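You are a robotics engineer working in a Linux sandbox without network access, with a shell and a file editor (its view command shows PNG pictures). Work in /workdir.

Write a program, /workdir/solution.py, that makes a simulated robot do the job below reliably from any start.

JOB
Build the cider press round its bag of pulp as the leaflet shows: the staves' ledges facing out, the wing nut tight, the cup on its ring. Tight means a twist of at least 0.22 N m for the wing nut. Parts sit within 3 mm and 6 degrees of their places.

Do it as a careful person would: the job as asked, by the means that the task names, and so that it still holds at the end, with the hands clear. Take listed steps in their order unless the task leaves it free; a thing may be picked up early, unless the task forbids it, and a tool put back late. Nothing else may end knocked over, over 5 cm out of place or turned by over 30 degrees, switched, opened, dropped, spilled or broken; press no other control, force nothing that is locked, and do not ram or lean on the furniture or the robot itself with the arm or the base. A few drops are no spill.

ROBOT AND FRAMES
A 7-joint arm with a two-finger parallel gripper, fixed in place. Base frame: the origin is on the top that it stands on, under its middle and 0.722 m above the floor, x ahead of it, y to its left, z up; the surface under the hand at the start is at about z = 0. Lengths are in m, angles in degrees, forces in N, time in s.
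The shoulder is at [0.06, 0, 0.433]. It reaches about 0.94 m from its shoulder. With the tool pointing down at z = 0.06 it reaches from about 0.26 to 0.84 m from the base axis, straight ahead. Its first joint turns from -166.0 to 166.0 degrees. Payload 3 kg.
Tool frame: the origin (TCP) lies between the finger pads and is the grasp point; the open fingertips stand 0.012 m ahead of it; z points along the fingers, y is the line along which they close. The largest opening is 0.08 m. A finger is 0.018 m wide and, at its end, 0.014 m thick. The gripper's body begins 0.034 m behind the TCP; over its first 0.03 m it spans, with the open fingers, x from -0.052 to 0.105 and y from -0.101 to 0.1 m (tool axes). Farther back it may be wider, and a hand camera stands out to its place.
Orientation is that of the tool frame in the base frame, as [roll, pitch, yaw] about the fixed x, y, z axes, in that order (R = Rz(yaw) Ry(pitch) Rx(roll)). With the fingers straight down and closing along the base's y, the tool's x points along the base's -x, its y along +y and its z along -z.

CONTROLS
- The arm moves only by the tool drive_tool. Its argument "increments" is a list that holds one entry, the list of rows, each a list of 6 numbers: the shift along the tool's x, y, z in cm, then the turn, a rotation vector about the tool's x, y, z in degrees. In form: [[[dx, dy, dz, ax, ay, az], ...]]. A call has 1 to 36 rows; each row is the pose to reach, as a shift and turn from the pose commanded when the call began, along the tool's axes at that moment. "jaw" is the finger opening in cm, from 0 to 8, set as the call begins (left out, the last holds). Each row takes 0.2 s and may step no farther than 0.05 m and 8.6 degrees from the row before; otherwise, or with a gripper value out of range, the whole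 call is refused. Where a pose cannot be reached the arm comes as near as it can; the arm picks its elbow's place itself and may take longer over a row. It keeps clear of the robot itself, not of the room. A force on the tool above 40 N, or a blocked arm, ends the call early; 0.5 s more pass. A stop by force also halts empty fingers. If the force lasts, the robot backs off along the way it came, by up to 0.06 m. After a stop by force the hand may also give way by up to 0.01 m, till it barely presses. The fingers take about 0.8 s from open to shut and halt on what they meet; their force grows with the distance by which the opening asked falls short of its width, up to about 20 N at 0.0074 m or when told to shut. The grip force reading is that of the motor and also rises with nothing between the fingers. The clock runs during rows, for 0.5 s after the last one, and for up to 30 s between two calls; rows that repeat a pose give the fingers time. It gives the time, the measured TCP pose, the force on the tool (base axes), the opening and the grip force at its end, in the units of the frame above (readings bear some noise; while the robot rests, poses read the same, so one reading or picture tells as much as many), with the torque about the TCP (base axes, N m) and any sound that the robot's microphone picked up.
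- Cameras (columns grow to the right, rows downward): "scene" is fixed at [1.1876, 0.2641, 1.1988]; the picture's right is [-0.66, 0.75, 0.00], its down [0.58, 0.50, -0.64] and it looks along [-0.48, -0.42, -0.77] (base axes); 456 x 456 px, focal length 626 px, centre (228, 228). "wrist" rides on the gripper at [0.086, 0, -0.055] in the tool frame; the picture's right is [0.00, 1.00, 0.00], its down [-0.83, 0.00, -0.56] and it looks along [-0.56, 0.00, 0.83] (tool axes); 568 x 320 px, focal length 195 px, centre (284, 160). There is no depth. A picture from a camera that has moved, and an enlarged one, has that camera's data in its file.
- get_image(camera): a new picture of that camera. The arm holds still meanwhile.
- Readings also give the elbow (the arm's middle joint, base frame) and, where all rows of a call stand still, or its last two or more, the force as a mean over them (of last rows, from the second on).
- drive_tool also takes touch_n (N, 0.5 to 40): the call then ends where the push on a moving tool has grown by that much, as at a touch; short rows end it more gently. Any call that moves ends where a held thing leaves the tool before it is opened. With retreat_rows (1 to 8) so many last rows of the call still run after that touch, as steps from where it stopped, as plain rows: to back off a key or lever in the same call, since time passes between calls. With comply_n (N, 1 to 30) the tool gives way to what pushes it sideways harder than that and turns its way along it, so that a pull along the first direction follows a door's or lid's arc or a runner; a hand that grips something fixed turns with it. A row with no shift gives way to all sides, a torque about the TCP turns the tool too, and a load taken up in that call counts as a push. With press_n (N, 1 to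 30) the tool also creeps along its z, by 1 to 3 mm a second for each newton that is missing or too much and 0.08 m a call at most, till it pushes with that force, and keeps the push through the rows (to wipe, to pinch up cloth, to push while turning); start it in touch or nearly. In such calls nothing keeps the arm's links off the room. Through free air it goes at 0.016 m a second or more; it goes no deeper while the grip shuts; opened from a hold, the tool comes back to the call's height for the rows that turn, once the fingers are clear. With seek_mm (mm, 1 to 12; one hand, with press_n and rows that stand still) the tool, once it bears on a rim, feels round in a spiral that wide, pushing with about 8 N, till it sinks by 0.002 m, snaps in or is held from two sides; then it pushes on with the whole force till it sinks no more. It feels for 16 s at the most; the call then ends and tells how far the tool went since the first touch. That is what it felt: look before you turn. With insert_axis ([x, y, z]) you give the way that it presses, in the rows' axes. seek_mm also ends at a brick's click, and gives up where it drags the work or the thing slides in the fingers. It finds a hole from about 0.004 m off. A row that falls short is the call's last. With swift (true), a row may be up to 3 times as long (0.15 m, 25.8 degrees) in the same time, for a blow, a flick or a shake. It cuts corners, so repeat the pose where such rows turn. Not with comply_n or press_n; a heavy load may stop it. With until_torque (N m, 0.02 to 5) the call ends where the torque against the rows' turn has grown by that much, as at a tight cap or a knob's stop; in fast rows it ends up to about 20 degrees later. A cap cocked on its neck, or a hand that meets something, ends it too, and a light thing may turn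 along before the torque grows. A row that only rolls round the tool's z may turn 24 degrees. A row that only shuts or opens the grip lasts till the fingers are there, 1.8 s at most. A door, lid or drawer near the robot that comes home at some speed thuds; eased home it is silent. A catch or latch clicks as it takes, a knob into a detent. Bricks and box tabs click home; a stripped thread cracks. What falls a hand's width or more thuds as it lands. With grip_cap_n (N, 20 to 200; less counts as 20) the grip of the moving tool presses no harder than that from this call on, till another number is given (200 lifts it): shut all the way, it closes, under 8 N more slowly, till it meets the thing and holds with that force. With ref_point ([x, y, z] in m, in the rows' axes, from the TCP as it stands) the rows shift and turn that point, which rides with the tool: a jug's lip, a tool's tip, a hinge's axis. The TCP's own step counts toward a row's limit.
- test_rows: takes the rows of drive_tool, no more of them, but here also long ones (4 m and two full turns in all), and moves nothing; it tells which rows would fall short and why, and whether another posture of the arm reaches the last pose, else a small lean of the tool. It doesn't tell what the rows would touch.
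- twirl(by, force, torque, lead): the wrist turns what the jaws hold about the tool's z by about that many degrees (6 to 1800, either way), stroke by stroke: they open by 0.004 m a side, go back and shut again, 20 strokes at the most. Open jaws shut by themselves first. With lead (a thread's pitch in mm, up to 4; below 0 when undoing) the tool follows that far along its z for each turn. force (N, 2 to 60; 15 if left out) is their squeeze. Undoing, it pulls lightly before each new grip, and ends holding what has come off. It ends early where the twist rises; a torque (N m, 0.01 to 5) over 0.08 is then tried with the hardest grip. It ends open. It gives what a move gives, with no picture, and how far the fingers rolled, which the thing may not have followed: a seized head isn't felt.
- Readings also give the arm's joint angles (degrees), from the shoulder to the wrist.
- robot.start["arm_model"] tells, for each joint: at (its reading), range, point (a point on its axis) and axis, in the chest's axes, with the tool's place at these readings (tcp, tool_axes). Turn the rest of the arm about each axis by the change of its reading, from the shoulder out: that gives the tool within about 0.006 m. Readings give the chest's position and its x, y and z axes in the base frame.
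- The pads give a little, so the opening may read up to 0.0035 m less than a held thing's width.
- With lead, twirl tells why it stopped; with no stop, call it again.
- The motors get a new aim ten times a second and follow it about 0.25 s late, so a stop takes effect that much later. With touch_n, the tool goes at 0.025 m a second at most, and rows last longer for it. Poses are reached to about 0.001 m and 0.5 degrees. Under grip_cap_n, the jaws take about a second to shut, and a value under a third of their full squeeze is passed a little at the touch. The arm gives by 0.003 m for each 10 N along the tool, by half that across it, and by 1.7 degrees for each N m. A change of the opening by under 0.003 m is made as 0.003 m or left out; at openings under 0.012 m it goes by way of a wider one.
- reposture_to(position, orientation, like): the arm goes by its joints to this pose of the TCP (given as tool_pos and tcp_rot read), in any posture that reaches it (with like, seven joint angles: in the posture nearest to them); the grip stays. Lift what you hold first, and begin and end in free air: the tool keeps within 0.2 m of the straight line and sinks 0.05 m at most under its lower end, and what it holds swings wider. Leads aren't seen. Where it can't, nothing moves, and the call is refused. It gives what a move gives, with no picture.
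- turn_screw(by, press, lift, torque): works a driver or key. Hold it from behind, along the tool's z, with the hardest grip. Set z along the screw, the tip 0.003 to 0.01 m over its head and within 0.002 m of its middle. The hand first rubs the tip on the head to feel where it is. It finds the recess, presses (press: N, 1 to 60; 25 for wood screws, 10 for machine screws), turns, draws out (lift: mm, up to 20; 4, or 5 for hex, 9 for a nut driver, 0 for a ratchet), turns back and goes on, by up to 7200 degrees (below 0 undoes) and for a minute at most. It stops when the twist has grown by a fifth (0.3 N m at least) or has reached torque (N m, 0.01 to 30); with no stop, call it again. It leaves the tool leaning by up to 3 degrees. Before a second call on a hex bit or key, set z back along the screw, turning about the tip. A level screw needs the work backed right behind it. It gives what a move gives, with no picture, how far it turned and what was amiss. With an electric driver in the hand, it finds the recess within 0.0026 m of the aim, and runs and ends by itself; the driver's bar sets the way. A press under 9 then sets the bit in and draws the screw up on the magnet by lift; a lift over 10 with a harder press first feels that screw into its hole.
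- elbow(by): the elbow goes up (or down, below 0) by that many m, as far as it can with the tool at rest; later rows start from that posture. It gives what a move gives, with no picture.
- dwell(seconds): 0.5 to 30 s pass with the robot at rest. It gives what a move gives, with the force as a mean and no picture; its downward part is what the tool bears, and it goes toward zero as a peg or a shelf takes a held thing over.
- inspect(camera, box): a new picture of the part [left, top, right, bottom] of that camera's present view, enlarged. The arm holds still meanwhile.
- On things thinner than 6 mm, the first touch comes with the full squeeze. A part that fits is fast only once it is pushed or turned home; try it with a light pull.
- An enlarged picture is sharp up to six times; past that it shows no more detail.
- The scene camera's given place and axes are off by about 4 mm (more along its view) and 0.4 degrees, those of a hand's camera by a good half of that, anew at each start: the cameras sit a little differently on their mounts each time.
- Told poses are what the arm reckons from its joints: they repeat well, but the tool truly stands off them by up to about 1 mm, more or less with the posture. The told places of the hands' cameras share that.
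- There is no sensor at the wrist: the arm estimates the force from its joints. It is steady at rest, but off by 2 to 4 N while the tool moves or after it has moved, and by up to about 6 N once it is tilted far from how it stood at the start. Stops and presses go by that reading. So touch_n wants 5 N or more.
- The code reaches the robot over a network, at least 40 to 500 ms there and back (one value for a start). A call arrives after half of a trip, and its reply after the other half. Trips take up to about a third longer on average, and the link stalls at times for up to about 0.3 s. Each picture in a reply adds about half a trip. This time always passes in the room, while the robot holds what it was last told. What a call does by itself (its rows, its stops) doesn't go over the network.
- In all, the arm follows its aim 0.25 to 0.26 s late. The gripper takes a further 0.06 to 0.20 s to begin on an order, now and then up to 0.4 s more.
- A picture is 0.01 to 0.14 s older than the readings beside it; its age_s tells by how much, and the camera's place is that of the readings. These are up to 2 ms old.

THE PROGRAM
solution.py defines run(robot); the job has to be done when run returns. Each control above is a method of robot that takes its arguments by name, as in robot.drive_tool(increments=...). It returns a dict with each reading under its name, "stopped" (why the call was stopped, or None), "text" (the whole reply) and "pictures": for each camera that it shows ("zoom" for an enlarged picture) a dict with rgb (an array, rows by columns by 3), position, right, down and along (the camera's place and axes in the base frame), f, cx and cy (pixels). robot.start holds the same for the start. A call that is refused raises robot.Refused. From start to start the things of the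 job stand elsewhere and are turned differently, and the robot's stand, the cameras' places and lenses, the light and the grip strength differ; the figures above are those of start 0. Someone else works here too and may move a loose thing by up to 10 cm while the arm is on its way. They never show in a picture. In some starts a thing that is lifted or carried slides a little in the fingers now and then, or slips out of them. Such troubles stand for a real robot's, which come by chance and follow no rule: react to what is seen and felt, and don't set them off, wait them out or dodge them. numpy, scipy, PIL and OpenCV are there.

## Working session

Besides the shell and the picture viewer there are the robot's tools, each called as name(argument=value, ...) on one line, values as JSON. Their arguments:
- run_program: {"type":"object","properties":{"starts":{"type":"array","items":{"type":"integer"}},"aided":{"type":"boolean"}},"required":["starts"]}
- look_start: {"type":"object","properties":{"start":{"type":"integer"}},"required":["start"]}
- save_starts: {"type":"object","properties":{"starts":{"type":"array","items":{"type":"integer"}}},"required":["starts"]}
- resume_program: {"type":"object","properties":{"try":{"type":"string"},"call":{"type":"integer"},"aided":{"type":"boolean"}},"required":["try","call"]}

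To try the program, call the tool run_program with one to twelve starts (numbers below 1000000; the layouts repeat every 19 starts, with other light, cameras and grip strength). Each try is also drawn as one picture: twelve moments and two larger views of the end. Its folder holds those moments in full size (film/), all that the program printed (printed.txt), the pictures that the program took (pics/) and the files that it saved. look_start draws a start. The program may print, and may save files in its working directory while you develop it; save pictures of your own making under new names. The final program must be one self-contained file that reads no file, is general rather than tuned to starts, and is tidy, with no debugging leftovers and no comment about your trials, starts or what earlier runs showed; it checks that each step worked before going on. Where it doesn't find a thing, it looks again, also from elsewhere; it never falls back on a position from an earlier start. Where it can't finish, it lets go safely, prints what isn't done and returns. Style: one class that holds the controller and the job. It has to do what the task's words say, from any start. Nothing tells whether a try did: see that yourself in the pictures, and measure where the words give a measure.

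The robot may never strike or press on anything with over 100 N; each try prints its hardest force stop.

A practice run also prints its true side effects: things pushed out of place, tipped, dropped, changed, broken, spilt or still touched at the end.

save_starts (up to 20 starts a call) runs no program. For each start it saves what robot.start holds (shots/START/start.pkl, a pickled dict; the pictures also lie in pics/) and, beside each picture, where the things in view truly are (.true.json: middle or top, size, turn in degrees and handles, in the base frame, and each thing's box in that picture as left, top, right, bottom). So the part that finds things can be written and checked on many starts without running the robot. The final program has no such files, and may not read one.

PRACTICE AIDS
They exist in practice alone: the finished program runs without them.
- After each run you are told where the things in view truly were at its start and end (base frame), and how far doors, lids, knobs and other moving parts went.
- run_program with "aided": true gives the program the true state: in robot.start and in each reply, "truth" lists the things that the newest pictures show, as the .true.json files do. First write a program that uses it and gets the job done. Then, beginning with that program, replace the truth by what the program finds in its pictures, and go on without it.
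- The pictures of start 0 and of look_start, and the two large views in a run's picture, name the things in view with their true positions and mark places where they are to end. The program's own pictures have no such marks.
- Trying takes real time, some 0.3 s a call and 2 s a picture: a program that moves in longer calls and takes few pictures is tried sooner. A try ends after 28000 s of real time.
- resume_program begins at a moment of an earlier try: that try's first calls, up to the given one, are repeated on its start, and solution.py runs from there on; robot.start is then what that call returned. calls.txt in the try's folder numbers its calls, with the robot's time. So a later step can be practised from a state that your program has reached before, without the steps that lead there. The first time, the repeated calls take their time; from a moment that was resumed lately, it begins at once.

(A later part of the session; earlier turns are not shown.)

```bash
cd /workdir; sed -n 1,148p dev/p5_find.py; cat dev/t_run1.py
```

```text
# ---------------------------------------------------------------- finding things

CELL = 0.0025
PAD = 64
LEVEL = MAT_HEIGHT / 2
VOXEL = np.float32([CELL, CELL, LEVEL])
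CERTAIN, SURE, LIKELY, POSSIBLE = 0.7, 0.6, 0.42, 0.3
UPRIGHT, FLAT, ON_EDGE = np.eye(4), turn(Y, -90), turn(X, 90)

# For each part: how many there are, and its rests as (attitude, span and step of its turn).
PARTS = {
    "stand": (1, [(UPRIGHT, 360, 4)]),
    "hoop": (1, [(UPRIGHT, 180, 5)]),
    "half plate": (2, [(UPRIGHT, 360, 6)]),
    "wing nut": (1, [(UPRIGHT, 180, 5)]),
    "cup": (1, [(UPRIGHT, 1, 1)]),
    "disc": (1, [(UPRIGHT, 1, 1)]),
    "block": (2, [(UPRIGHT, 180, 6)]),
    "stave": (8, [(UPRIGHT, 360, 15), (FLAT, 180, 5), (ON_EDGE, 180, 5)]),
}
OVERTURNED = {
    "half plate": [(turn(Y, lean), 360, 8) for lean in (138.5, 180, -125.2, -90)],
    "wing nut": [(turn(X, 90), 360, 5), (turn(X, 180), 180, 5)],
    "cup": [(turn(Y, 85.5), 360, 8), (turn(Y, 180), 1, 1)],
}


def is_green(rgb):
    red, green, blue = np.moveaxis(rgb + 8, -1, 0)
    return (green > 0.91 * red) & (green > 1.16 * blue)


def lattice(frame, half_x, half_y, cell):
    """Points of a level grid round the frame's origin."""
    xs, ys = np.meshgrid(np.arange(-half_x, half_x, cell), np.arange(-half_y, half_y, cell))
    return carry(frame, np.stack([xs, ys, 0 * xs], -1))


def ground(mat, points, border=0.0):
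    """Height of the table or the mat under the points."""
    return MAT_HEIGHT * (np.abs(carry(inverse(mat.pose), points)[..., :2]) < MAT_SIZE / 2 + border).all(-1)


def guess_mat(views):
    """The level pose at which the mat covers most of the green in the pictures."""
    best = (-np.inf, None)
    for yaw in np.arange(0, 180, 1.5):
        cells = lattice(shift(0.3, 0, MAT_HEIGHT) @ turn(Z, yaw), 1.0, 1.0, 0.01)
        if yaw == 0:
            seen = np.array([in_frame(v, cells) for v in views])
            green = np.sum([is_green(sample(v, cells)) for v in views] * seen, 0) / (seen.sum(0) + 0.5)
            green, corner = np.maximum(green - 0.3, -0.05).astype(np.float32), cells[0, 0, :2]
        turned = cv2.remap(green, ((cells[..., :2] - corner) / 0.01).astype(np.float32), None, cv2.INTER_LINEAR)
        cover = cv2.blur(turned, tuple(np.rint(MAT_SIZE / 0.01).astype(int)), borderType=cv2.BORDER_CONSTANT)
        if cover.max() > best[0]:
            best = (cover.max(), pose(cells.reshape(-1, 3)[cover.argmax()] * (X + Y)) @ turn(Z, yaw))
    return best[1]


def edge_field(views, cells, height, masked=False):
    """The edges on which the pictures agree in a level plane: two parts for level ones, one for upright ones.

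    If masked, only the pixels that the pictures' masks keep are heeded, and it takes four pictures to agree fully.
    """
    rows, columns = cells.shape[:2]
    plane = np.c_[cells[0, 1] - cells[0, 0], cells[1, 0] - cells[0, 0], cells[0, 0] + height * Z]
    total, count = np.zeros((rows, columns, 3), np.float32), np.ones((rows, columns, 1), np.float32)
    for view in views:
        lens = np.array([[view.f, 0, view.centre[0]], [0, view.f, view.centre[1]], [0, 0, 1]])
        warp = lens @ view.pose[:3, :3].T @ (plane - np.outer(view.pose[:3, 3], Z))
        whole = np.ones(view.size[::-1], np.uint8)
        flat, seen, kept = (cv2.warpPerspective(image, warp, (columns, rows), flags=cv2.INTER_LINEAR | cv2.WARP_INVERSE_MAP)
                            for image in (cv2.GaussianBlur(view.image, None, 0.7), whole, view.mask if masked else whole))
        seen = cv2.erode(seen, np.ones((5, 5)))
        x, y, w, h = cv2.boundingRect(seen)
        if w:
            part = np.s_[y:y + h, x:x + w]
            level = 8 * (cv2.blur(flat[part], (7, 7)) + 20)
            gx, gy = (cv2.Sobel(flat[part], -1, *order) / level for order in ((1, 0), (0, 1)))
            a, b = (cv2.transform(g, np.ones((1, 3))) for g in (gy * gy - gx * gx, -2 * gx * gy))
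            size = np.sqrt(cv2.magnitude(a, b)) + 1e-6
            under = np.float32((view.pose[:3, 3] - cells[0, 0]) @ plane[:, :2] / CELL ** 2)
            u, v = np.arange(x, x + w, dtype="f") - under[0], np.arange(y, y + h, dtype="f")[:, None] - under[1]
            upright = (a * (u * u - v * v) + b * 2 * u * v) / (u * u + v * v + 100)
            total[part] += cv2.merge([a, b, upright]) * (seen[part] * kept[part] / (size * (size + 0.06)))[..., None]
            count[part] += seen[part][..., None]
    return (total / np.maximum(count, 5 if masked else 1)).astype(np.float16)


def resting(shape, attitude):
    """The pose in which the shape, so turned, rests on z = 0 with its middle over the origin."""
    corners = carry(attitude, shape.corners)
    return shift(*-(corners.min(0) + corners.max(0))[:2] / 2, -corners[:, 2].min()) @ attitude


def outline(shape, rest):
    """Edge pieces of a resting shape that show from above: place, direction and weight."""
    mid, along = carry(rest, shape.mid), unit(shape.half @ rest[:3, :3].T)
    eyes = [0.45 * Z + 0.2 * heading(a) for a in range(20, 380, 45)]
    share = np.mean([showing(shape, carry(inverse(rest), eye)) & ~hidden(shape, rest, eye, mid) for eye in eyes], 0)
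    keep = np.random.default_rng(0).permutation(np.flatnonzero(share > 0.3))[:90]
    weight = share * np.linalg.norm(shape.half, axis=1) * (1 - 0.3 * np.abs(along[:, 2]))
    return mid[keep], along[keep], weight[keep] / weight[keep].sum()


def propose(name, rests, planes, cells, most):
    """Poses at which the part's outline agrees best with the edge planes, the best first."""
    shape, proposals = SHAPES[name], []
    across = bearing(cells[0, 1] - cells[0, 0])
    rows, columns = cells.shape[:2]
    for attitude, span, step in rests:
        rest = resting(shape, attitude)
        mid, along, weight = outline(shape, rest)
        best, best_yaw = np.zeros((rows, columns), np.float32), np.zeros((rows, columns))
        for yaw in range(0, span, step):
            offsets = np.rint(carry(turn(Z, yaw), mid) / [CELL, CELL, LEVEL]).astype(int) + [PAD, PAD, 0]
            sectors = np.where(np.abs(along[:, 2]) > 0.7, 12, np.rint((bearing(along.T) + yaw) / 15) % 12).astype(int)
            score = np.zeros((rows, columns), np.float32)
            for (x, y, level), sector, w in zip(offsets, sectors, weight.astype(np.float32)):
                score += w * planes(level, sector)[y:y + rows, x:x + columns]
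            best_yaw[score > best] = yaw
            best = np.maximum(best, score)
        peaks = np.argwhere((best == cv2.dilate(best, np.ones((9, 9)))) & (best > 0))
        peaks = peaks[np.argsort(-best[tuple(peaks.T)])[:most]]
        for r, c in peaks:
            proposals.append(((best[r, c] - best[tuple(peaks[-1])]) / 255,
                              pose(cells[r, c]) @ turn(Z, across + best_yaw[r, c]) @ rest))
    return sorted(proposals, key=lambda proposal: -proposal[0])


def edge_planes(views, cells, mat):
    """A function that gives the edge strengths at a level over the ground, in one of 12 directions or upright."""
    on_mat = ground(mat, cells)[..., None] > 0
    field = lru_cache(maxsize=None)(lambda level: edge_field(views, cells, level * LEVEL))

    @lru_cache(maxsize=None)
    def planes(level, sector):
        edges = np.where(on_mat, field(level + 2), field(level)) @ np.float32(heading(30 * sector) if sector < 12 else Z)
        return np.pad((255 * np.clip(edges, 0, 1) ** 0.7).astype(np.uint8), PAD)

    return planes


def overlap(a, b, depth=MM):
    """Whether two things would cut into each other by more than the depth."""
    for one, other in ((a, b), (b, a)):
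"""t_run1.py RUNDIR : first-survey detection again, from the run's own pictures"""
import sys; sys.path.insert(0,'/workdir/dev')
from t_state import *
def runviews(R,mount):
    V=[]
    for f in sorted(glob.glob(R+'/pics/*_zoom.json'),key=lambda f:int(os.path.basename(f).split('_')[0])):
        d=json.load(open(f))
        if V and abs(d['f']-V[0].f)>1: break
        d['rgb']=cv2.imread(f[:-4]+'png')[...,::-1]; v=make_view(d,mount); v.tool=v.told@inverse(CAMERA); v.blockers=[Record(shape=finger_shape(80),pose=v.tool)]; V.append(v)
    return V
if __name__=='__main__':
  for run in sys.argv[1:]:
    job=getjob(run,1); R=glob.glob('/workdir/runs/%s*'%run)[0]; V=runviews(R,pickle.load(open(R+'/state01.pk','rb'))['mount']); t=time.time()
    F=find_parts({k:v[0] for k,v in PARTS.items()},V,job.table_cells(),job.things[:2],job.mat,job.random)
    print(run,len(V),'%.0fs'%(time.time()-t),[show(t.pose) for t in F if t.name=='block'])
```

```bash
cd /workdir; export OMP_NUM_THREADS=1 OPENBLAS_NUM_THREADS=1; ls runs/050_start146/pics | grep png | head -20 | tr '\n' ' '; python3 tools/mont.py pics/m.png 4 0.5 $(ls runs/050_start146/pics/*.png | head -12); ls runs/050_start146/film | head -3
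```

```text
000_scene.png 000_wrist.png 003_zoom.png 006_zoom.png 008_zoom.png 010_zoom.png 013_zoom.png 015_zoom.png 017_zoom.png 020_zoom.png 022_zoom.png 024_zoom.png 027_zoom.png 030_zoom.png 032_zoom.png 034_zoom.png 037_zoom.png 039_zoom.png 041_zoom.png 043_zoom.png 00_0s.png
01_5s.png
02_11s.png
```

View /workdir/pics/m.png

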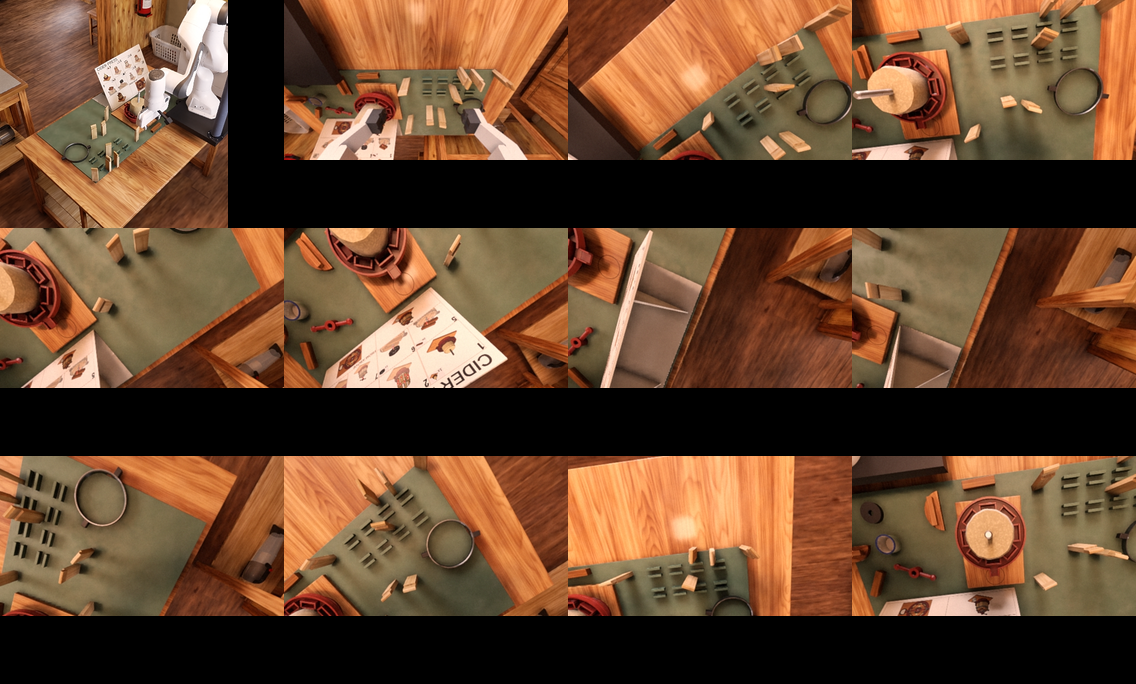

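```bash
cd /workdir && cat dev/p5_find.py
```

```text
# ---------------------------------------------------------------- finding things

CELL = 0.0025
PAD = 64
LEVEL = MAT_HEIGHT / 2
VOXEL = np.float32([CELL, CELL, LEVEL])
CERTAIN, SURE, LIKELY, POSSIBLE = 0.7, 0.6, 0.42, 0.3
UPRIGHT, FLAT, ON_EDGE = np.eye(4), turn(Y, -90), turn(X, 90)

# For each part: how many there are, and its rests as (attitude, span and step of its turn).
PARTS = {
    "stand": (1, [(UPRIGHT, 360, 4)]),
    "hoop": (1, [(UPRIGHT, 180, 5)]),
    "half plate": (2, [(UPRIGHT, 360, 6)]),
    "wing nut": (1, [(UPRIGHT, 180, 5)]),
    "cup": (1, [(UPRIGHT, 1, 1)]),
    "disc": (1, [(UPRIGHT, 1, 1)]),
    "block": (2, [(UPRIGHT, 180, 6)]),
    "stave": (8, [(UPRIGHT, 360, 15), (FLAT, 180, 5), (ON_EDGE, 180, 5)]),
}
OVERTURNED = {
    "half plate": [(turn(Y, lean), 360, 8) for lean in (138.5, 180, -125.2, -90)],
    "wing nut": [(turn(X, 90), 360, 5), (turn(X, 180), 180, 5)],
    "cup": [(turn(Y, 85.5), 360, 8), (turn(Y, 180), 1, 1)],
}


def is_green(rgb):
    red, green, blue = np.moveaxis(rgb + 8, -1, 0)
    return (green > 0.91 * red) & (green > 1.16 * blue)


def lattice(frame, half_x, half_y, cell):
    """Points of a level grid round the frame's origin."""
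    xs, ys = np.meshgrid(np.arange(-half_x, half_x, cell), np.arange(-half_y, half_y, cell))
    return carry(frame, np.stack([xs, ys, 0 * xs], -1))


def ground(mat, points, border=0.0):
    """Height of the table or the mat under the points."""
    return MAT_HEIGHT * (np.abs(carry(inverse(mat.pose), points)[..., :2]) < MAT_SIZE / 2 + border).all(-1)


def guess_mat(views):
    """The level pose at which the mat covers most of the green in the pictures."""
    best = (-np.inf, None)
    for yaw in np.arange(0, 180, 1.5):
        cells = lattice(shift(0.3, 0, MAT_HEIGHT) @ turn(Z, yaw), 1.0, 1.0, 0.01)
        if yaw == 0:
            seen = np.array([in_frame(v, cells) for v in views])
            green = np.sum([is_green(sample(v, cells)) for v in views] * seen, 0) / (seen.sum(0) + 0.5)
            green, corner = np.maximum(green - 0.3, -0.05).astype(np.float32), cells[0, 0, :2]
        turned = cv2.remap(green, ((cells[..., :2] - corner) / 0.01).astype(np.float32), None, cv2.INTER_LINEAR)
        cover = cv2.blur(turned, tuple(np.rint(MAT_SIZE / 0.01).astype(int)), borderType=cv2.BORDER_CONSTANT)
        if cover.max() > best[0]:
            best = (cover.max(), pose(cells.reshape(-1, 3)[cover.argmax()] * (X + Y)) @ turn(Z, yaw))
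    return best[1]


def edge_field(views, cells, height, masked=False):
    """The edges on which the pictures agree in a level plane: two parts for level ones, one for upright ones.

    If masked, only the pixels that the pictures' masks keep are heeded, and it takes four pictures to agree fully.
    """
    rows, columns = cells.shape[:2]
    plane = np.c_[cells[0, 1] - cells[0, 0], cells[1, 0] - cells[0, 0], cells[0, 0] + height * Z]
    total, count = np.zeros((rows, columns, 3), np.float32), np.ones((rows, columns, 1), np.float32)
    for view in views:
        lens = np.array([[view.f, 0, view.centre[0]], [0, view.f, view.centre[1]], [0, 0, 1]])
        warp = lens @ view.pose[:3, :3].T @ (plane - np.outer(view.pose[:3, 3], Z))
        whole = np.ones(view.size[::-1], np.uint8)
        flat, seen, kept = (cv2.warpPerspective(image, warp, (columns, rows), flags=cv2.INTER_LINEAR | cv2.WARP_INVERSE_MAP)
                            for image in (cv2.GaussianBlur(view.image, None, 0.7), whole, view.mask if masked else whole))
        seen = cv2.erode(seen, np.ones((5, 5)))
        x, y, w, h = cv2.boundingRect(seen)
        if w:
            part = np.s_[y:y + h, x:x + w]
            level = 8 * (cv2.blur(flat[part], (7, 7)) + 20)
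            gx, gy = (cv2.Sobel(flat[part], -1, *order) / level for order in ((1, 0), (0, 1)))
            a, b = (cv2.transform(g, np.ones((1, 3))) for g in (gy * gy - gx * gx, -2 * gx * gy))
            size = np.sqrt(cv2.magnitude(a, b)) + 1e-6
            under = np.float32((view.pose[:3, 3] - cells[0, 0]) @ plane[:, :2] / CELL ** 2)
            u, v = np.arange(x, x + w, dtype="f") - under[0], np.arange(y, y + h, dtype="f")[:, None] - under[1]
            upright = (a * (u * u - v * v) + b * 2 * u * v) / (u * u + v * v + 100)
            total[part] += cv2.merge([a, b, upright]) * (seen[part] * kept[part] / (size * (size + 0.06)))[..., None]
            count[part] += seen[part][..., None]
    return (total / np.maximum(count, 5 if masked else 1)).astype(np.float16)


def resting(shape, attitude):
    """The pose in which the shape, so turned, rests on z = 0 with its middle over the origin."""
    corners = carry(attitude, shape.corners)
    return shift(*-(corners.min(0) + corners.max(0))[:2] / 2, -corners[:, 2].min()) @ attitude


def outline(shape, rest):
    """Edge pieces of a resting shape that show from above: place, direction and weight."""
    mid, along = carry(rest, shape.mid), unit(shape.half @ rest[:3, :3].T)
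    eyes = [0.45 * Z + 0.2 * heading(a) for a in range(20, 380, 45)]
    share = np.mean([showing(shape, carry(inverse(rest), eye)) & ~hidden(shape, rest, eye, mid) for eye in eyes], 0)
    keep = np.random.default_rng(0).permutation(np.flatnonzero(share > 0.3))[:90]
    weight = share * np.linalg.norm(shape.half, axis=1) * (1 - 0.3 * np.abs(along[:, 2]))
    return mid[keep], along[keep], weight[keep] / weight[keep].sum()


def propose(name, rests, planes, cells, most):
    """Poses at which the part's outline agrees best with the edge planes, the best first."""
    shape, proposals = SHAPES[name], []
    across = bearing(cells[0, 1] - cells[0, 0])
    rows, columns = cells.shape[:2]
    for attitude, span, step in rests:
        rest = resting(shape, attitude)
        mid, along, weight = outline(shape, rest)
        best, best_yaw = np.zeros((rows, columns), np.float32), np.zeros((rows, columns))
        for yaw in range(0, span, step):
            offsets = np.rint(carry(turn(Z, yaw), mid) / [CELL, CELL, LEVEL]).astype(int) + [PAD, PAD, 0]
            sectors = np.where(np.abs(along[:, 2]) > 0.7, 12, np.rint((bearing(along.T) + yaw) / 15) % 12).astype(int)
            score = np.zeros((rows, columns), np.float32)
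            for (x, y, level), sector, w in zip(offsets, sectors, weight.astype(np.float32)):
                score += w * planes(level, sector)[y:y + rows, x:x + columns]
            best_yaw[score > best] = yaw
            best = np.maximum(best, score)
        peaks = np.argwhere((best == cv2.dilate(best, np.ones((9, 9)))) & (best > 0))
        peaks = peaks[np.argsort(-best[tuple(peaks.T)])[:most]]
        for r, c in peaks:
            proposals.append(((best[r, c] - best[tuple(peaks[-1])]) / 255,
                              pose(cells[r, c]) @ turn(Z, across + best_yaw[r, c]) @ rest))
    return sorted(proposals, key=lambda proposal: -proposal[0])


def edge_planes(views, cells, mat):
    """A function that gives the edge strengths at a level over the ground, in one of 12 directions or upright."""
    on_mat = ground(mat, cells)[..., None] > 0
    field = lru_cache(maxsize=None)(lambda level: edge_field(views, cells, level * LEVEL))

    @lru_cache(maxsize=None)
    def planes(level, sector):
        edges = np.where(on_mat, field(level + 2), field(level)) @ np.float32(heading(30 * sector) if sector < 12 else Z)
        return np.pad((255 * np.clip(edges, 0, 1) ** 0.7).astype(np.uint8), PAD)

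    return planes


def overlap(a, b, depth=MM):
    """Whether two things would cut into each other by more than the depth."""
    for one, other in ((a, b), (b, a)):
        points = carry(inverse(other.pose) @ one.pose, one.shape.core)
        points = points[((points > other.shape.low) & (points < other.shape.high)).all(1) & (other.name != "mat" or points[:, 2] > 0.012)]
        if np.sum(depth_in(other.shape, points).min(1, initial=0.0) < -depth) > 0.04 * min(len(a.shape.core), len(b.shape.core)):
            return True
    return False


def on_brink(thing, mat):
    """Whether the thing lies over the mat's edge or the rack, where it may be tilted."""
    corners = carry(thing.pose, thing.shape.corners)
    rack = (np.abs(carry(inverse(mat.pose), corners)[:, :2] - (0.28, 0.18)) < (0.13, 0.06)).all(1)
    return rack.any() or ground(mat, corners, 0.003).max() > ground(mat, corners, -0.003).min()


def at_pedestal(thing):
    """Whether a fit lies on or under the robot's own stand, or is a weak one at its edges, which look like a part's."""
    shape, middle, margin = SHAPES["pedestal"], middle_of(thing), 0.012 * (thing.support < SURE)
    return ((middle > shape.low - margin) & (middle < shape.high + margin))[:2].all()


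def spun(thing, axis, degrees):
    """A thing like this one, turned about one of its own axes through its middle."""
    middle = pose(thing.shape.centre)
    return make_thing(thing.name, thing.pose @ middle @ turn(axis, degrees) @ inverse(middle))


def likenesses(thing):
    """The thing, and the ways round that a stave can be mistaken for."""
    flips = [] if thing.name != "stave" else [Z] if thing.pose[2, 2] > 0.97 else [X, Y, Z]
    return [thing, *[spun(thing, axis, 180) for axis in flips]]


def sinking(thing, mat):
    """How far the thing reaches into the ground."""
    points = carry(thing.pose, thing.shape.skin)
    return (ground(mat, points, -0.004) - points[:, 2]).max()


def grounded(thing, mat):
    """Takes the small errors of tilt and height out of the fit of a part that rests on the ground."""
    at = pose(middle_of(thing)) @ squared(thing.pose) @ pose(-thing.shape.centre)
    if np.linalg.norm(carry(at, thing.shape.corners) - corners_of(thing), axis=1).max() > 0.002:
        at = thing.pose
    lift = sinking(make_thing(thing.name, at), mat)
    if abs(lift) < 0.003 and thing.name != "stand":
        thing.pose = shift(z=lift) @ at
    return thing


def examine(guess, views, known, mat, rng, bias=1.0):
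    """The best fit of a part that was proposed at about that pose; another way round must beat it by the bias."""
    best = refit(make_thing(guess.name, guess.pose), views, known, leeway(2.5, 0.7, 0.3, 5), rng)
    if on_brink(guess, mat) or best.support < SURE:
        tilted = refit(make_thing(guess.name, guess.pose), views, known, leeway(4, 5, 7, 6), rng)
        best = tilted if tilted.support > 1.15 * best.support and sinking(tilted, mat) < 0.002 else best
    if best.support > POSSIBLE and best.name == "stave":
        fits = [refit(t, views, known, leeway(1.5, 1, 1.5, 3), rng) for t in likenesses(best)]
        log_likeness(fits, views)
        best = max(fits, key=lambda t: t.support * (bias if t is best else 1))
    return grounded(best, mat)


def find_parts(wanted, views, cells, known, mat, rng):
    """Finds, over the cells, as many as it can of the wanted parts (name: count)."""
    planes, found = edge_planes(views, cells, mat), []
    for name, count in wanted.items():
        taken, fits = [*known, *found], []
        for view in views:
            view.mask = unexplained(view, taken)
        for score, at in propose(name, PARTS[name][1], planes, cells, 30):
            thing = make_thing(name, shift(z=ground(mat, carry(at, SHAPES[name].centre))) @ at)
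            enough = len(best_apart(fits, count, CERTAIN)) == count
            if len(fits) > 2 * count + 10 or (enough and score < fits[-1].score - 0.03):
                break
            if not any(overlap(thing, t) for t in taken):
                fit = examine(thing, views, taken, mat, rng)
                fit.score = fits[-1].score if enough else score
                fits += [fit] * (not any(overlap(fit, t) for t in taken))
        chosen = best_apart(fits, count, LIKELY)
        log(name, [round(t.support, 2) for t in chosen], [(round(t.support, 2), any(overlap(t,c) for c in chosen)) for t in fits if not any(t is c for c in chosen)])
        found += chosen
    return found


def best_apart(fits, count, least):
    """The best borne out of the fits, no two of them in one place."""
    chosen = []
    for thing in sorted(fits, key=lambda t: -t.support):
        if len(chosen) < count and thing.support > least and not at_pedestal(thing):
            chosen += [thing] * (not any(overlap(thing, t) for t in chosen))
    return chosen


def unexplained(view, known):
    """A mask of the pixels that lie neither on an edge of a known thing nor on the leaflet or the robot's stand."""
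    eye, pixels = view.pose[:3, 3], np.stack(np.meshgrid(*[np.arange(2, n, 4) for n in view.size]), -1)
    rays = np.insert((pixels.reshape(-1, 2) - view.centre) / view.f, 2, 1, axis=1) @ view.pose[:3, :3].T
    mask = in_sight(view, eye + rays * (0.03 - eye[2]) / rays[:, 2:], [t for t in known if t.name not in PARTS])
    mask = cv2.resize(np.float32(mask).reshape(pixels.shape[:2]), view.size)
    for thing in known:
        shape = thing.shape
        seen = showing(shape, carry(inverse(thing.pose), eye))
        seen[seen] = in_sight(view, carry(thing.pose, shape.mid[seen]), known)
        ends = carry(thing.pose, np.stack([shape.mid - shape.half, shape.mid + shape.half], 1)[seen])
        cv2.polylines(mask, np.int32(project(view, ends).round()), False, 0, 5)
    return mask


def agreement(shape, pieces, axes, middles, volume):
    """For many poses at once, how well those edge pieces of the shape lie on the edges in the volume."""
    def turned(vectors):
        return (np.float32(axes) @ np.float32(vectors[pieces]).T).transpose(1, 0, 2)

    voxels = (turned(shape.mid - shape.centre) + np.float32(middles).T[..., None]) / VOXEL[:, None, None]
    edges = volume.reshape(-1, 3).take(np.ravel_multi_index(np.int32(voxels + 0.5), volume.shape[:3], "clip"), 0)
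    (x, y, z), up1, up2 = turned(unit(shape.half)), turned(shape.n1)[2], turned(shape.n2)[2]
    weight = np.clip(np.where(shape.sharp[pieces], 0.45 + np.maximum(up1, up2), 1 - np.abs(up1 + up2)), 0, 1)
    along = edges[..., 0] * (x * x - y * y) + edges[..., 1] * 2 * x * y + edges[..., 2] * z * z
    return np.sum(weight * np.sqrt(np.maximum(along, 0)), 1) / (weight.sum(1) + 4)


def swarm(shape, volume, rng, count):
    """Poses by chance, as axes and middles, each with one edge piece of the shape on a strong edge in the volume."""
    odds = np.maximum(np.hypot(volume[..., 0], volume[..., 1]), volume[..., 2]).ravel().astype(float) ** 3 + 1e-12
    voxels = np.unravel_index(rng.choice(len(odds), count, p=odds / odds.sum()), volume.shape[:3])
    yaw = np.arctan2(volume[voxels][:, 1], volume[voxels][:, 0]) / 2 + np.pi * rng.integers(2, size=count)
    angles = np.c_[yaw, rng.uniform(-1.5, 1.5, count) * rng.random(count) ** 2, rng.uniform(0, 2 * np.pi, count)]
    along, side, piece = unit(shape.half), unit(np.cross(shape.half, shape.n1)), rng.integers(len(shape.mid), size=count)
    axes = Rotation.from_euler("ZYX", angles).as_matrix() @ np.stack([along, side, np.cross(along, side)], 1)[piece]
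    return axes, np.transpose(voxels) * VOXEL - np.einsum("nij,nj->ni", axes, (shape.mid - shape.centre)[piece])


def leaders(scores, middles, each, total):
    """The indices of the best scores, but only so many from each region."""
    order = np.argsort(-scores)[:50 * total]
    regions = (middles[order] // 0.03) @ (1, 100, 10000)
    grouped = np.argsort(regions, kind="stable")
    ranks = np.arange(len(order)) - np.searchsorted(regions[grouped], regions[grouped])
    return order[np.sort(grouped[ranks < each])[:total]]


def propose_fallen(name, views, cells, height, known, rng):
    """Poses in any attitude, up to that height, at which the part would explain edges that nothing else does."""
    shape = SHAPES[name]
    volume = np.stack([edge_field(views, cells, z, True).transpose(1, 0, 2) for z in np.arange(0, height, LEVEL)], 2)
    volume = np.pad(np.float32(volume[1:-1, 1:-1, 1:]), [(1, 1)] * 3 + [(0, 0)])
    soft, odds = gaussian_filter(volume, (1, 1, 0.6, 0)), np.linalg.norm(shape.half, axis=1) * (0.5 + shape.sharp)
    pieces = rng.choice(len(odds), min(len(odds), 90), False, odds / odds.sum())
    frame, earlier = pose(cells[0, 0]) @ turn(Z, bearing(cells[0, 1] - cells[0, 0])), []
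    props = np.concatenate([carry(inverse(frame) @ t.pose, t.shape.marks) for t in known if t.name in PARTS or t.name == "stand"])
    axes, middles = swarm(shape, volume, rng, 1000000)
    lowest = middles[:, 2] + np.concatenate([(some @ (shape.corners - shape.centre).T).min(1) for some in np.split(axes[:, 2], 20)])
    propped = (lowest > -0.008) & (lowest < 0.033)
    propped[lowest > 0.033] = cKDTree(props).query(middles[lowest > 0.033], distance_upper_bound=shape.radius)[0] < 1
    axes, middles = axes[propped], middles[propped]
    scores = np.concatenate([agreement(shape, pieces[:40], *some, soft) for some in zip(np.array_split(axes, 60), np.array_split(middles, 60))])
    for each, total, step, field in ((60, 6000, 3, soft), (25, 2500, 2, soft), (12, 1200, 1.4, soft), (8, 800, 1, volume), (6, 600, 0.7, volume)):
        best = leaders(scores, middles, each, total)
        axes, middles, scores = axes[best], middles[best], np.zeros(len(best))
        for twists in np.linspace(0, 1.4, 20)[:, None, None] * rng.normal(0, step * MM, (20, len(best), 6)):
            tried = Rotation.from_rotvec(1.6 * twists[:, 3:] / shape.radius).as_matrix() @ axes, middles + twists[:, :3]
            score = agreement(shape, pieces, *tried, field)
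            better, scores = score > scores, np.maximum(score, scores)
            axes[better], middles[better] = tried[0][better], tried[1][better]
    for k in leaders(scores, middles, 4, 400):
        at = frame @ pose(middles[k], axes[k]) @ pose(-shape.centre)
        if all(np.percentile(skin.query(carry(at, shape.marks))[0], 90) > 0.006 for skin in earlier):
            earlier.append(cKDTree(carry(at, shape.skin)))
            yield at


def righted(thing):
    """The thing, in that one of the ways round in which it looks the same that is most nearly upright."""
    step = {"block": 90, "disc": 180, "hoop": 180}.get(thing.name, 360)
    at = max((spun(thing, X, a).pose for a in range(0, 360, step)), key=lambda at: at[2, 2])
    thing.pose = at @ turn(Z, bearing(at[2]) * (thing.name in ROUND))
    return thing


def find_lost(name, guesses, views, cells, height, known, mat, rng):
    """The three best fits of a lost part: at the guesses, in its plain rests or, failing these, lying anyhow."""
    def borne(thing, slack=0.008):
        depth, middle = sinking(thing, mat), middle_of(thing)
        at_hand = carry(inverse(mat.pose), middle)[1] > 0.01 - MAT_SIZE[1] / 2 and outreach(middle) < 1.02
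        return at_hand and depth < slack and (depth > -slack or clearance(thing.shape, thing.pose, clutter) < slack)

    def fits_in(thing):
        return borne(thing, 0.006) and not any(overlap(thing, other, 0.0025) for other in known)

    clutter = make_clutter([t for t in known if t.name != "pedestal"])
    fits = find_parts({name: 1}, views, cells, known, mat, rng)
    fits += [t for t in (examine(make_thing(name, at), views, known, mat, rng) for at in guesses)
             if not any(overlap(t, other) for other in known if other.name == name)]
    if views and name != "stand" and not best_apart(fits, 1, CERTAIN):
        overturned = propose(name, OVERTURNED.get(name, []), edge_planes(views, cells, mat), cells, 30)[:20]
        fallen = [make_thing(name, shift(z=ground(mat, carry(at, SHAPES[name].centre))) @ at) for _, at in overturned]
        fallen += islice(filter(borne, (make_thing(name, at) for at in propose_fallen(name, views, cells, height, known, rng))), 80)
        fallen = list(filter(fits_in, [refit(t, views, known, leeway(3, 3, 4, 4), rng) for t in fallen]))
        fallen = [refit(spun(t, axis, a), views, known, leeway(2, 2, 4, 3), rng)
                  for t in best_apart(fallen, 5, POSSIBLE) for axis, a in ((X, 0), (X, 180), (Z, -15), (Z, 15))]
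        fits += [examine(righted(t), views, known, mat, rng) for t in best_apart(filter(fits_in, fallen), 3, POSSIBLE)]
    return [righted(t) for t in best_apart(filter(borne, fits), 3, POSSIBLE)]
```

```bash
cd /workdir && cat dev/t_run1.py; wc runs/050_start153/log.txt; cut -c1-170 runs/050_start153/log.txt | tail -n 150
```

```text
"""t_run1.py RUNDIR : first-survey detection again, from the run's own pictures"""
import sys; sys.path.insert(0,'/workdir/dev')
from t_state import *
def runviews(R,mount):
    V=[]
    for f in sorted(glob.glob(R+'/pics/*_zoom.json'),key=lambda f:int(os.path.basename(f).split('_')[0])):
        d=json.load(open(f))
        if V and abs(d['f']-V[0].f)>1: break
        d['rgb']=cv2.imread(f[:-4]+'png')[...,::-1]; v=make_view(d,mount); v.tool=v.told@inverse(CAMERA); v.blockers=[Record(shape=finger_shape(80),pose=v.tool)]; V.append(v)
    return V
if __name__=='__main__':
  for run in sys.argv[1:]:
    job=getjob(run,1); R=glob.glob('/workdir/runs/%s*'%run)[0]; V=runviews(R,pickle.load(open(R+'/state01.pk','rb'))['mount']); t=time.time()
    F=find_parts({k:v[0] for k,v in PARTS.items()},V,job.table_cells(),job.things[:2],job.mat,job.random)
    print(run,len(V),'%.0fs'%(time.time()-t),[show(t.pose) for t in F if t.name=='block'])
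 1072 10520 61648 runs/050_start153/log.txt
    wound False [-0.9  3.6  0.4] [-0.21  0.23 -0.04] 98.6 0.0285
    aside [ 0.05 -0.36  0.  ]
  stand moved [ 0.13  0.   -0.18  0.07 -0.08 -0.28] support 0.76 209.67
   [view 279]
   [view 280]
  in seat [ -0.3   1.  206.8][  0.2   0.1 -86.2] [0.84, 0.46, 0.46, 0.52, 0.52, 0.34, 0.37, 0.38, 0.4, 0.44, 0.45, 0.84] 70.02
    lag -0.15 True 0 0
  feel None short [-0.27  0.29 -0.28] force [-0.1 -0.1 -0.8]
    nudged [-0.19 -0.27  0.02] 0.0285
    aside [ 0.1  -0.37  0.  ]
  stand moved [-0.22 -0.11  0.09  0.14  0.12 -0.23] support 0.78 203.5
   [view 281]
   [view 282]
  in seat [ -0.5   0.6 206.6][   0.3   -0.2 -122.3] [0.8, 0.81, 0.28, 0.34, 0.41, 0.55, 0.47, 0.35, 0.34, 0.32, 0.41, 0.41] 63.55
    lag -0.0345 True 0 0
  feel None short [0.19 0.51 0.25] force [ 0.  -1.3  0.5]
    nudged [-0.21 -0.22  0.17] 0.0285
    aside [0.26 0.08 0.  ]
  stand moved [-0.15  0.21  0.15 -0.17 -0.11 -0.88] support 0.76 205.96
   [view 283]
   [view 284]
  in seat [ -0.3   0.4 206. ][   0.4    0.1 -158.2] [0.82, 0.82, 0.43, 0.3, 0.27, 0.31, 0.33, 0.43, 0.49, 0.5, 0.31, 0.82] 66.34
    lag 0.48 True 0 0
  feel None short [0.77 0.71 0.45] force [-0.3 -1.8  0.3]
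    nudged [-0.15 -0.2   0.16] 0.0287
    aside [0.53 0.19 0.  ]
  stand moved [ 0.31 -0.26  0.03 -0.05  0.04  0.49] support 0.79 209.14
   [view 285]
   [view 286]
  in seat [ -0.3   0.5 205.9][  0.1   0.2 165.6] [0.81, 0.81, 0.33, 0.37, 0.37, 0.37, 0.27, 0.26, 0.35, 0.41, 0.52, 0.81] 67.64
    lag 0.1 True 0 0
  feel None short [ 0.26  1.01 -0.02] force [ 0.  -1.6  0.3]
    nudged [-0.52 -0.22  0.15] 0.0285
    aside [0.35 0.08 0.  ]
  stand moved [-0.03  0.13 -0.2   0.23  0.04  0.33] support 0.77 206.48
   [view 287]
   [view 288]
  in seat [ -0.2   0.5 206. ][ -0.    0.6 129.6] [0.8, 0.47, 0.35, 0.33, 0.31, 0.4, 0.4, 0.36, 0.3, 0.28, 0.36, 0.8] 57.1
    lag -0.22 True 0 0
  feel None short [-0.07  0.79  0.33] force [ 0.2 -0.9  0.1]
    nudged [-0.04  0.19  0.02] 0.0285
    aside [0.32 0.24 0.  ]
  stand moved [-0.04 -0.14  0.1  -0.18  0.04  0.25] support 0.77 208.4
   [view 289]
   [view 290]
  in seat [ -0.3   0.8 206. ][-0.2 -0.  93.9] [0.85, 0.85, 0.47, 0.54, 0.49, 0.34, 0.37, 0.36, 0.39, 0.4, 0.44, 0.85] 67.61
    lag 0.32 True 0 0
  feel None short [ 0.2   0.97 -0.08] force [ 0.2 -1.3  0.8]
    nudged [0.29 0.3  0.13] 0.0285
    aside [0.23 0.24 0.  ]
  stand moved [-0.06  0.12 -0.08 -0.07 -0.05  0.04] support 0.79 206.36
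   [view 291]
   [view 292]
  in seat [ -0.3   0.7 205.7][-0.1  0.3 57.8] [0.76, 0.76, 0.3, 0.34, 0.32, 0.56, 0.55, 0.32, 0.32, 0.36, 0.37, 0.75] 58.34
    lag -0.0574 True 0 0
  feel None short [0.49 0.57 0.26] force [ 0.4 -0.9  1.2]
    nudged [0.23 0.2  0.07] 0.0285
    aside [0.18 0.2  0.  ]
  stand moved [-0.08 -0.14  0.04  0.1   0.05 -0.72] support 0.78 204.76
   [view 293]
   [view 294]
  in seat [ -0.3   0.3 205.2][-0.5 -0.1 21.8] [0.82, 0.82, 0.45, 0.24, 0.24, 0.28, 0.29, 0.37, 0.5, 0.43, 0.32, 0.82] 66.79
    lag 0.4 True 0 0
  feel None short [-0.07  0.26  0.65] force [-0.5  0.6  0.4]
    nudged [-0.04  0.08  0.04] 0.0285
    aside [-0.1  -0.25  0.  ]
  stand moved [ 0.17  0.16  0.01 -0.01 -0.04  0.12] support 0.75 206.96
   [view 295]
   [view 296]
  in seat [ -0.3   0.5 205.1][ -0.5  -0.3 -14.2] [0.82, 0.82, 0.27, 0.32, 0.31, 0.34, 0.26, 0.22, 0.28, 0.44, 0.53, 0.82] 68.14
    lag -0.12 True 0 0
  feel None short [ 0.1   0.42 -0.19] force [ 0.4 -2.5  1. ]
    nudged [0.62 0.1  0.7 ] 0.0298
    aside [ 0.05 -0.25  0.  ]
  stand moved [-0.19 -0.08  0.04  0.13 -0.15 -2.64] support 0.74 207.72
   [view 297]
   [view 298]
  in seat [ -0.1   0.7 205.3][  0.   -0.7 -35.3] [0.79, 0.79, 0.38, 0.33, 0.3, 0.44, 0.39, 0.44, 0.32, 0.29, 0.33, 0.45] 53.93
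    lag 14.36 True 1 0
## state 15 time 1650.8 cpu 178
== 1651 slide [ 0.  0. 26.][-180.   40. -180.] 0.06 [ -54.   51.   30.  144. -132.  -15.   12.]
   swing off 3.12 [ -44.   35.   30.  144. -126.  -27.   21.] [ -46.   36.   32.  143. -130.  -26.   24.] None
  confirm cup [343.4 160.2  26.8][ 0.1  0.  91.1] moved [0.0009, 2.21] support 0.84 61.18
   [view 299]
  confirm cup [343.7 160.5  26.9][ 0.1  0.  88.3] moved [0.0004, 2.86] support 0.88 119.14
   [view 300]
  feel None short [0.57 1.37 0.13] force [3.  0.7 2. ]
  feel None short [0.19 0.8  0.21] force [2.6 1.5 2.3]
  feel None short [0.79 1.23 0.11] force [2.7 1.9 1. ]
  stand wide 0.59 [0.77, 0.77, 0.77, 0.77, 0.76]
  stand moved [ 0.27 -0.16 -1.11  0.57  1.86 -0.98] support 0.77 240.34
   [view 301]
   [view 302]
  ring [ 0.28 -0.44  0.57] 0.85 35.9
  in seat [116.4   0.1  18.5][  0.1   0.2 179.4] [0.85] 62.52
## state 16 time 1677.5 cpu 179
   swing off 7.72 [ 53.  -6. -42. 132.  31.  82.   5.] [ 61.  -7. -50. 133.  30.  82.   6.] None
  final hoop [ -1.   -0.6 145.6][  0.8   1.2 178.9] [0.0024, 1.86] 0.45 337.95
  final half plate [  1.    0.2 146.6][  -0.3    0.3 -179.5] [0.001, 0.65] 0.68 106.04
  final half plate [ -0.7   0.4 147. ][ 0.   0.2 -4.5] [0.002, 4.46] 0.73 94.24
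  final wing nut [  0.2   0.3 205.5][ -0.1  -0.1 -35.3] [0.0006, 0.11] 0.85 180.0
  final cup [116.2   0.1  18.9][ -0.1   0.2 179.6] [0.0009, 0.21] 0.84 140.68
  final disc [  1.2   0.3 193.7][ -0.1   0.4 178.9] [0.0012, 0.4] 0.88 100.45
  final block [ -0.7 -16.9 173.5][  -1.1   -0.3 -178.2] [0.0011, 2.13] 0.84 87.46
  final block [  0.1  19.2 173.7][-0.2 -0.3  0.5] [0.0012, 0.63] 0.88 112.65
  final stave [-43.  -43.   66.8][  -0.1   -2.4 -135.3] [0.0022, 2.45] 0.69 83.39
  final stave [ 1.  58.  66.6][ 0.  -0.7 90.2] [0.0035, 0.71] 0.75 85.87
  final stave [59.5 -0.7 66.4][-0.6 -1.   0. ] [0.0022, 1.11] 0.7 70.02
  final stave [  0.2 -59.2  66.1][  0.4  -1.1 -90.2] [0.0026, 1.26] 0.7 68.48
  final stave [-57.    1.2  65.7][  -0.2   -0.5 -179.9] [0.0042, 0.51] 0.72 85.25
  final stave [-42.6  43.6  66.6][  0.   -1.8 135.5] [0.0018, 1.89] 0.78 106.96
  final stave [43.  43.1 66.3][-0.1 -1.8 45.3] [0.0016, 1.79] 0.76 82.92
  final stave [ 42.1 -41.8  65.8][ -0.1  -1.6 -44.9] [0.0028, 1.61] 0.77 76.57
   [view 303]
   [view 304]
   [view 305]
   [view 306]
   swing off 3.21 [ 90.  16.  -1. 114. -26.  92. -11.] [ 93.  16.  -5. 114. -26.  92. -12.] None
   swing off 3.49 [101. -38. -22. 156. -34.  74.  16.] [105. -38. -25. 155. -35.  76.  18.] None
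stave [] [[0.24, False], [0.05, False], [0.18, False], [0.09, False], [0.19, False], [0.05, False], [0.25, False], [0.16, False], [0.05, False], [0.12, False], [0.02, Fal
  search stave 4 [['[352.4 277.1  75.2][-0.1 -2.7 -1.2]', 0.65], ['[287.7 335.8  74.7][ 1.6 -0.4 88. ]', 0.44], ['[222.  132.4  37.9][-80.6   9.9  -5.3]', 0.34]]
   [view 307]
   [view 308]
   [view 309]
   [view 310]
   swing off 3.9 [ 44.  -6. -21. 136.  21.  68. -43.] [ 47.  -6. -25. 136.  20.  67. -42.] None
stave [] [[0.22, False], [0.18, False], [0.15, False], [0.14, False], [0.02, False], [0.08, False], [0.07, False], [0.02, False], [0.07, False], [0.07, False]]
  close look stave 4 [['[287.7 335.8  74.7][ 1.6 -0.4 88. ]', 0.44], ['[222.  132.4  37.9][-80.6   9.9  -5.3]', 0.34], ['[351.9 277.1  75.6][-0.2 -2.4 -1.1]', 0.79]]
   [view 311]
   [view 312]
   [view 313]
   [view 314]
   swing off 5.25 [ 12.   8. -10. 127.  33.  87.  24.] [ 17.   8. -15. 127.  34.  87.  24.] None
    round stave [0.35 0.28 0.08] [0.0006, 0.23] 0.7 98.76
stave [] [[0.19, False], [0.2, False], [0.1, False], [0.08, False], [0.11, False], [0.08, False], [0.19, False], [0.03, False], [0.03, False], [0.17, False], [0.12, False
  search stave 4 [['[292.9 339.3  76.2][-0.  -2.3 88.4]', 0.64]]
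   [view 315]
   [view 316]
   [view 317]
   [view 318]
   swing off 3.22 [ 34.  24.  -3. 102.  24.  93.  61.] [ 37.  24.  -6. 102.  25.  93.  60.] None
   swing off 3.17 [ 60.  12.   1. 111.  -5.  82.  79.] [ 63.  12.  -2. 111.  -4.  82.  78.] None
stave [] [[0.05, False], [0.05, False], [0.05, False], [0.06, False], [0.06, False], [0.08, False], [0.03, False], [0.05, False], [0.06, False], [0.09, False], [0.06, Fal
  close look stave 4 [['[293.1 340.5  75.2][ 0.  -2.9 88.7]', 0.63]]
   [view 319]
   [view 320]
   [view 321]
   [view 322]
Not done: stave not in its place.
## state 17 time 1770.4 cpu 230
```

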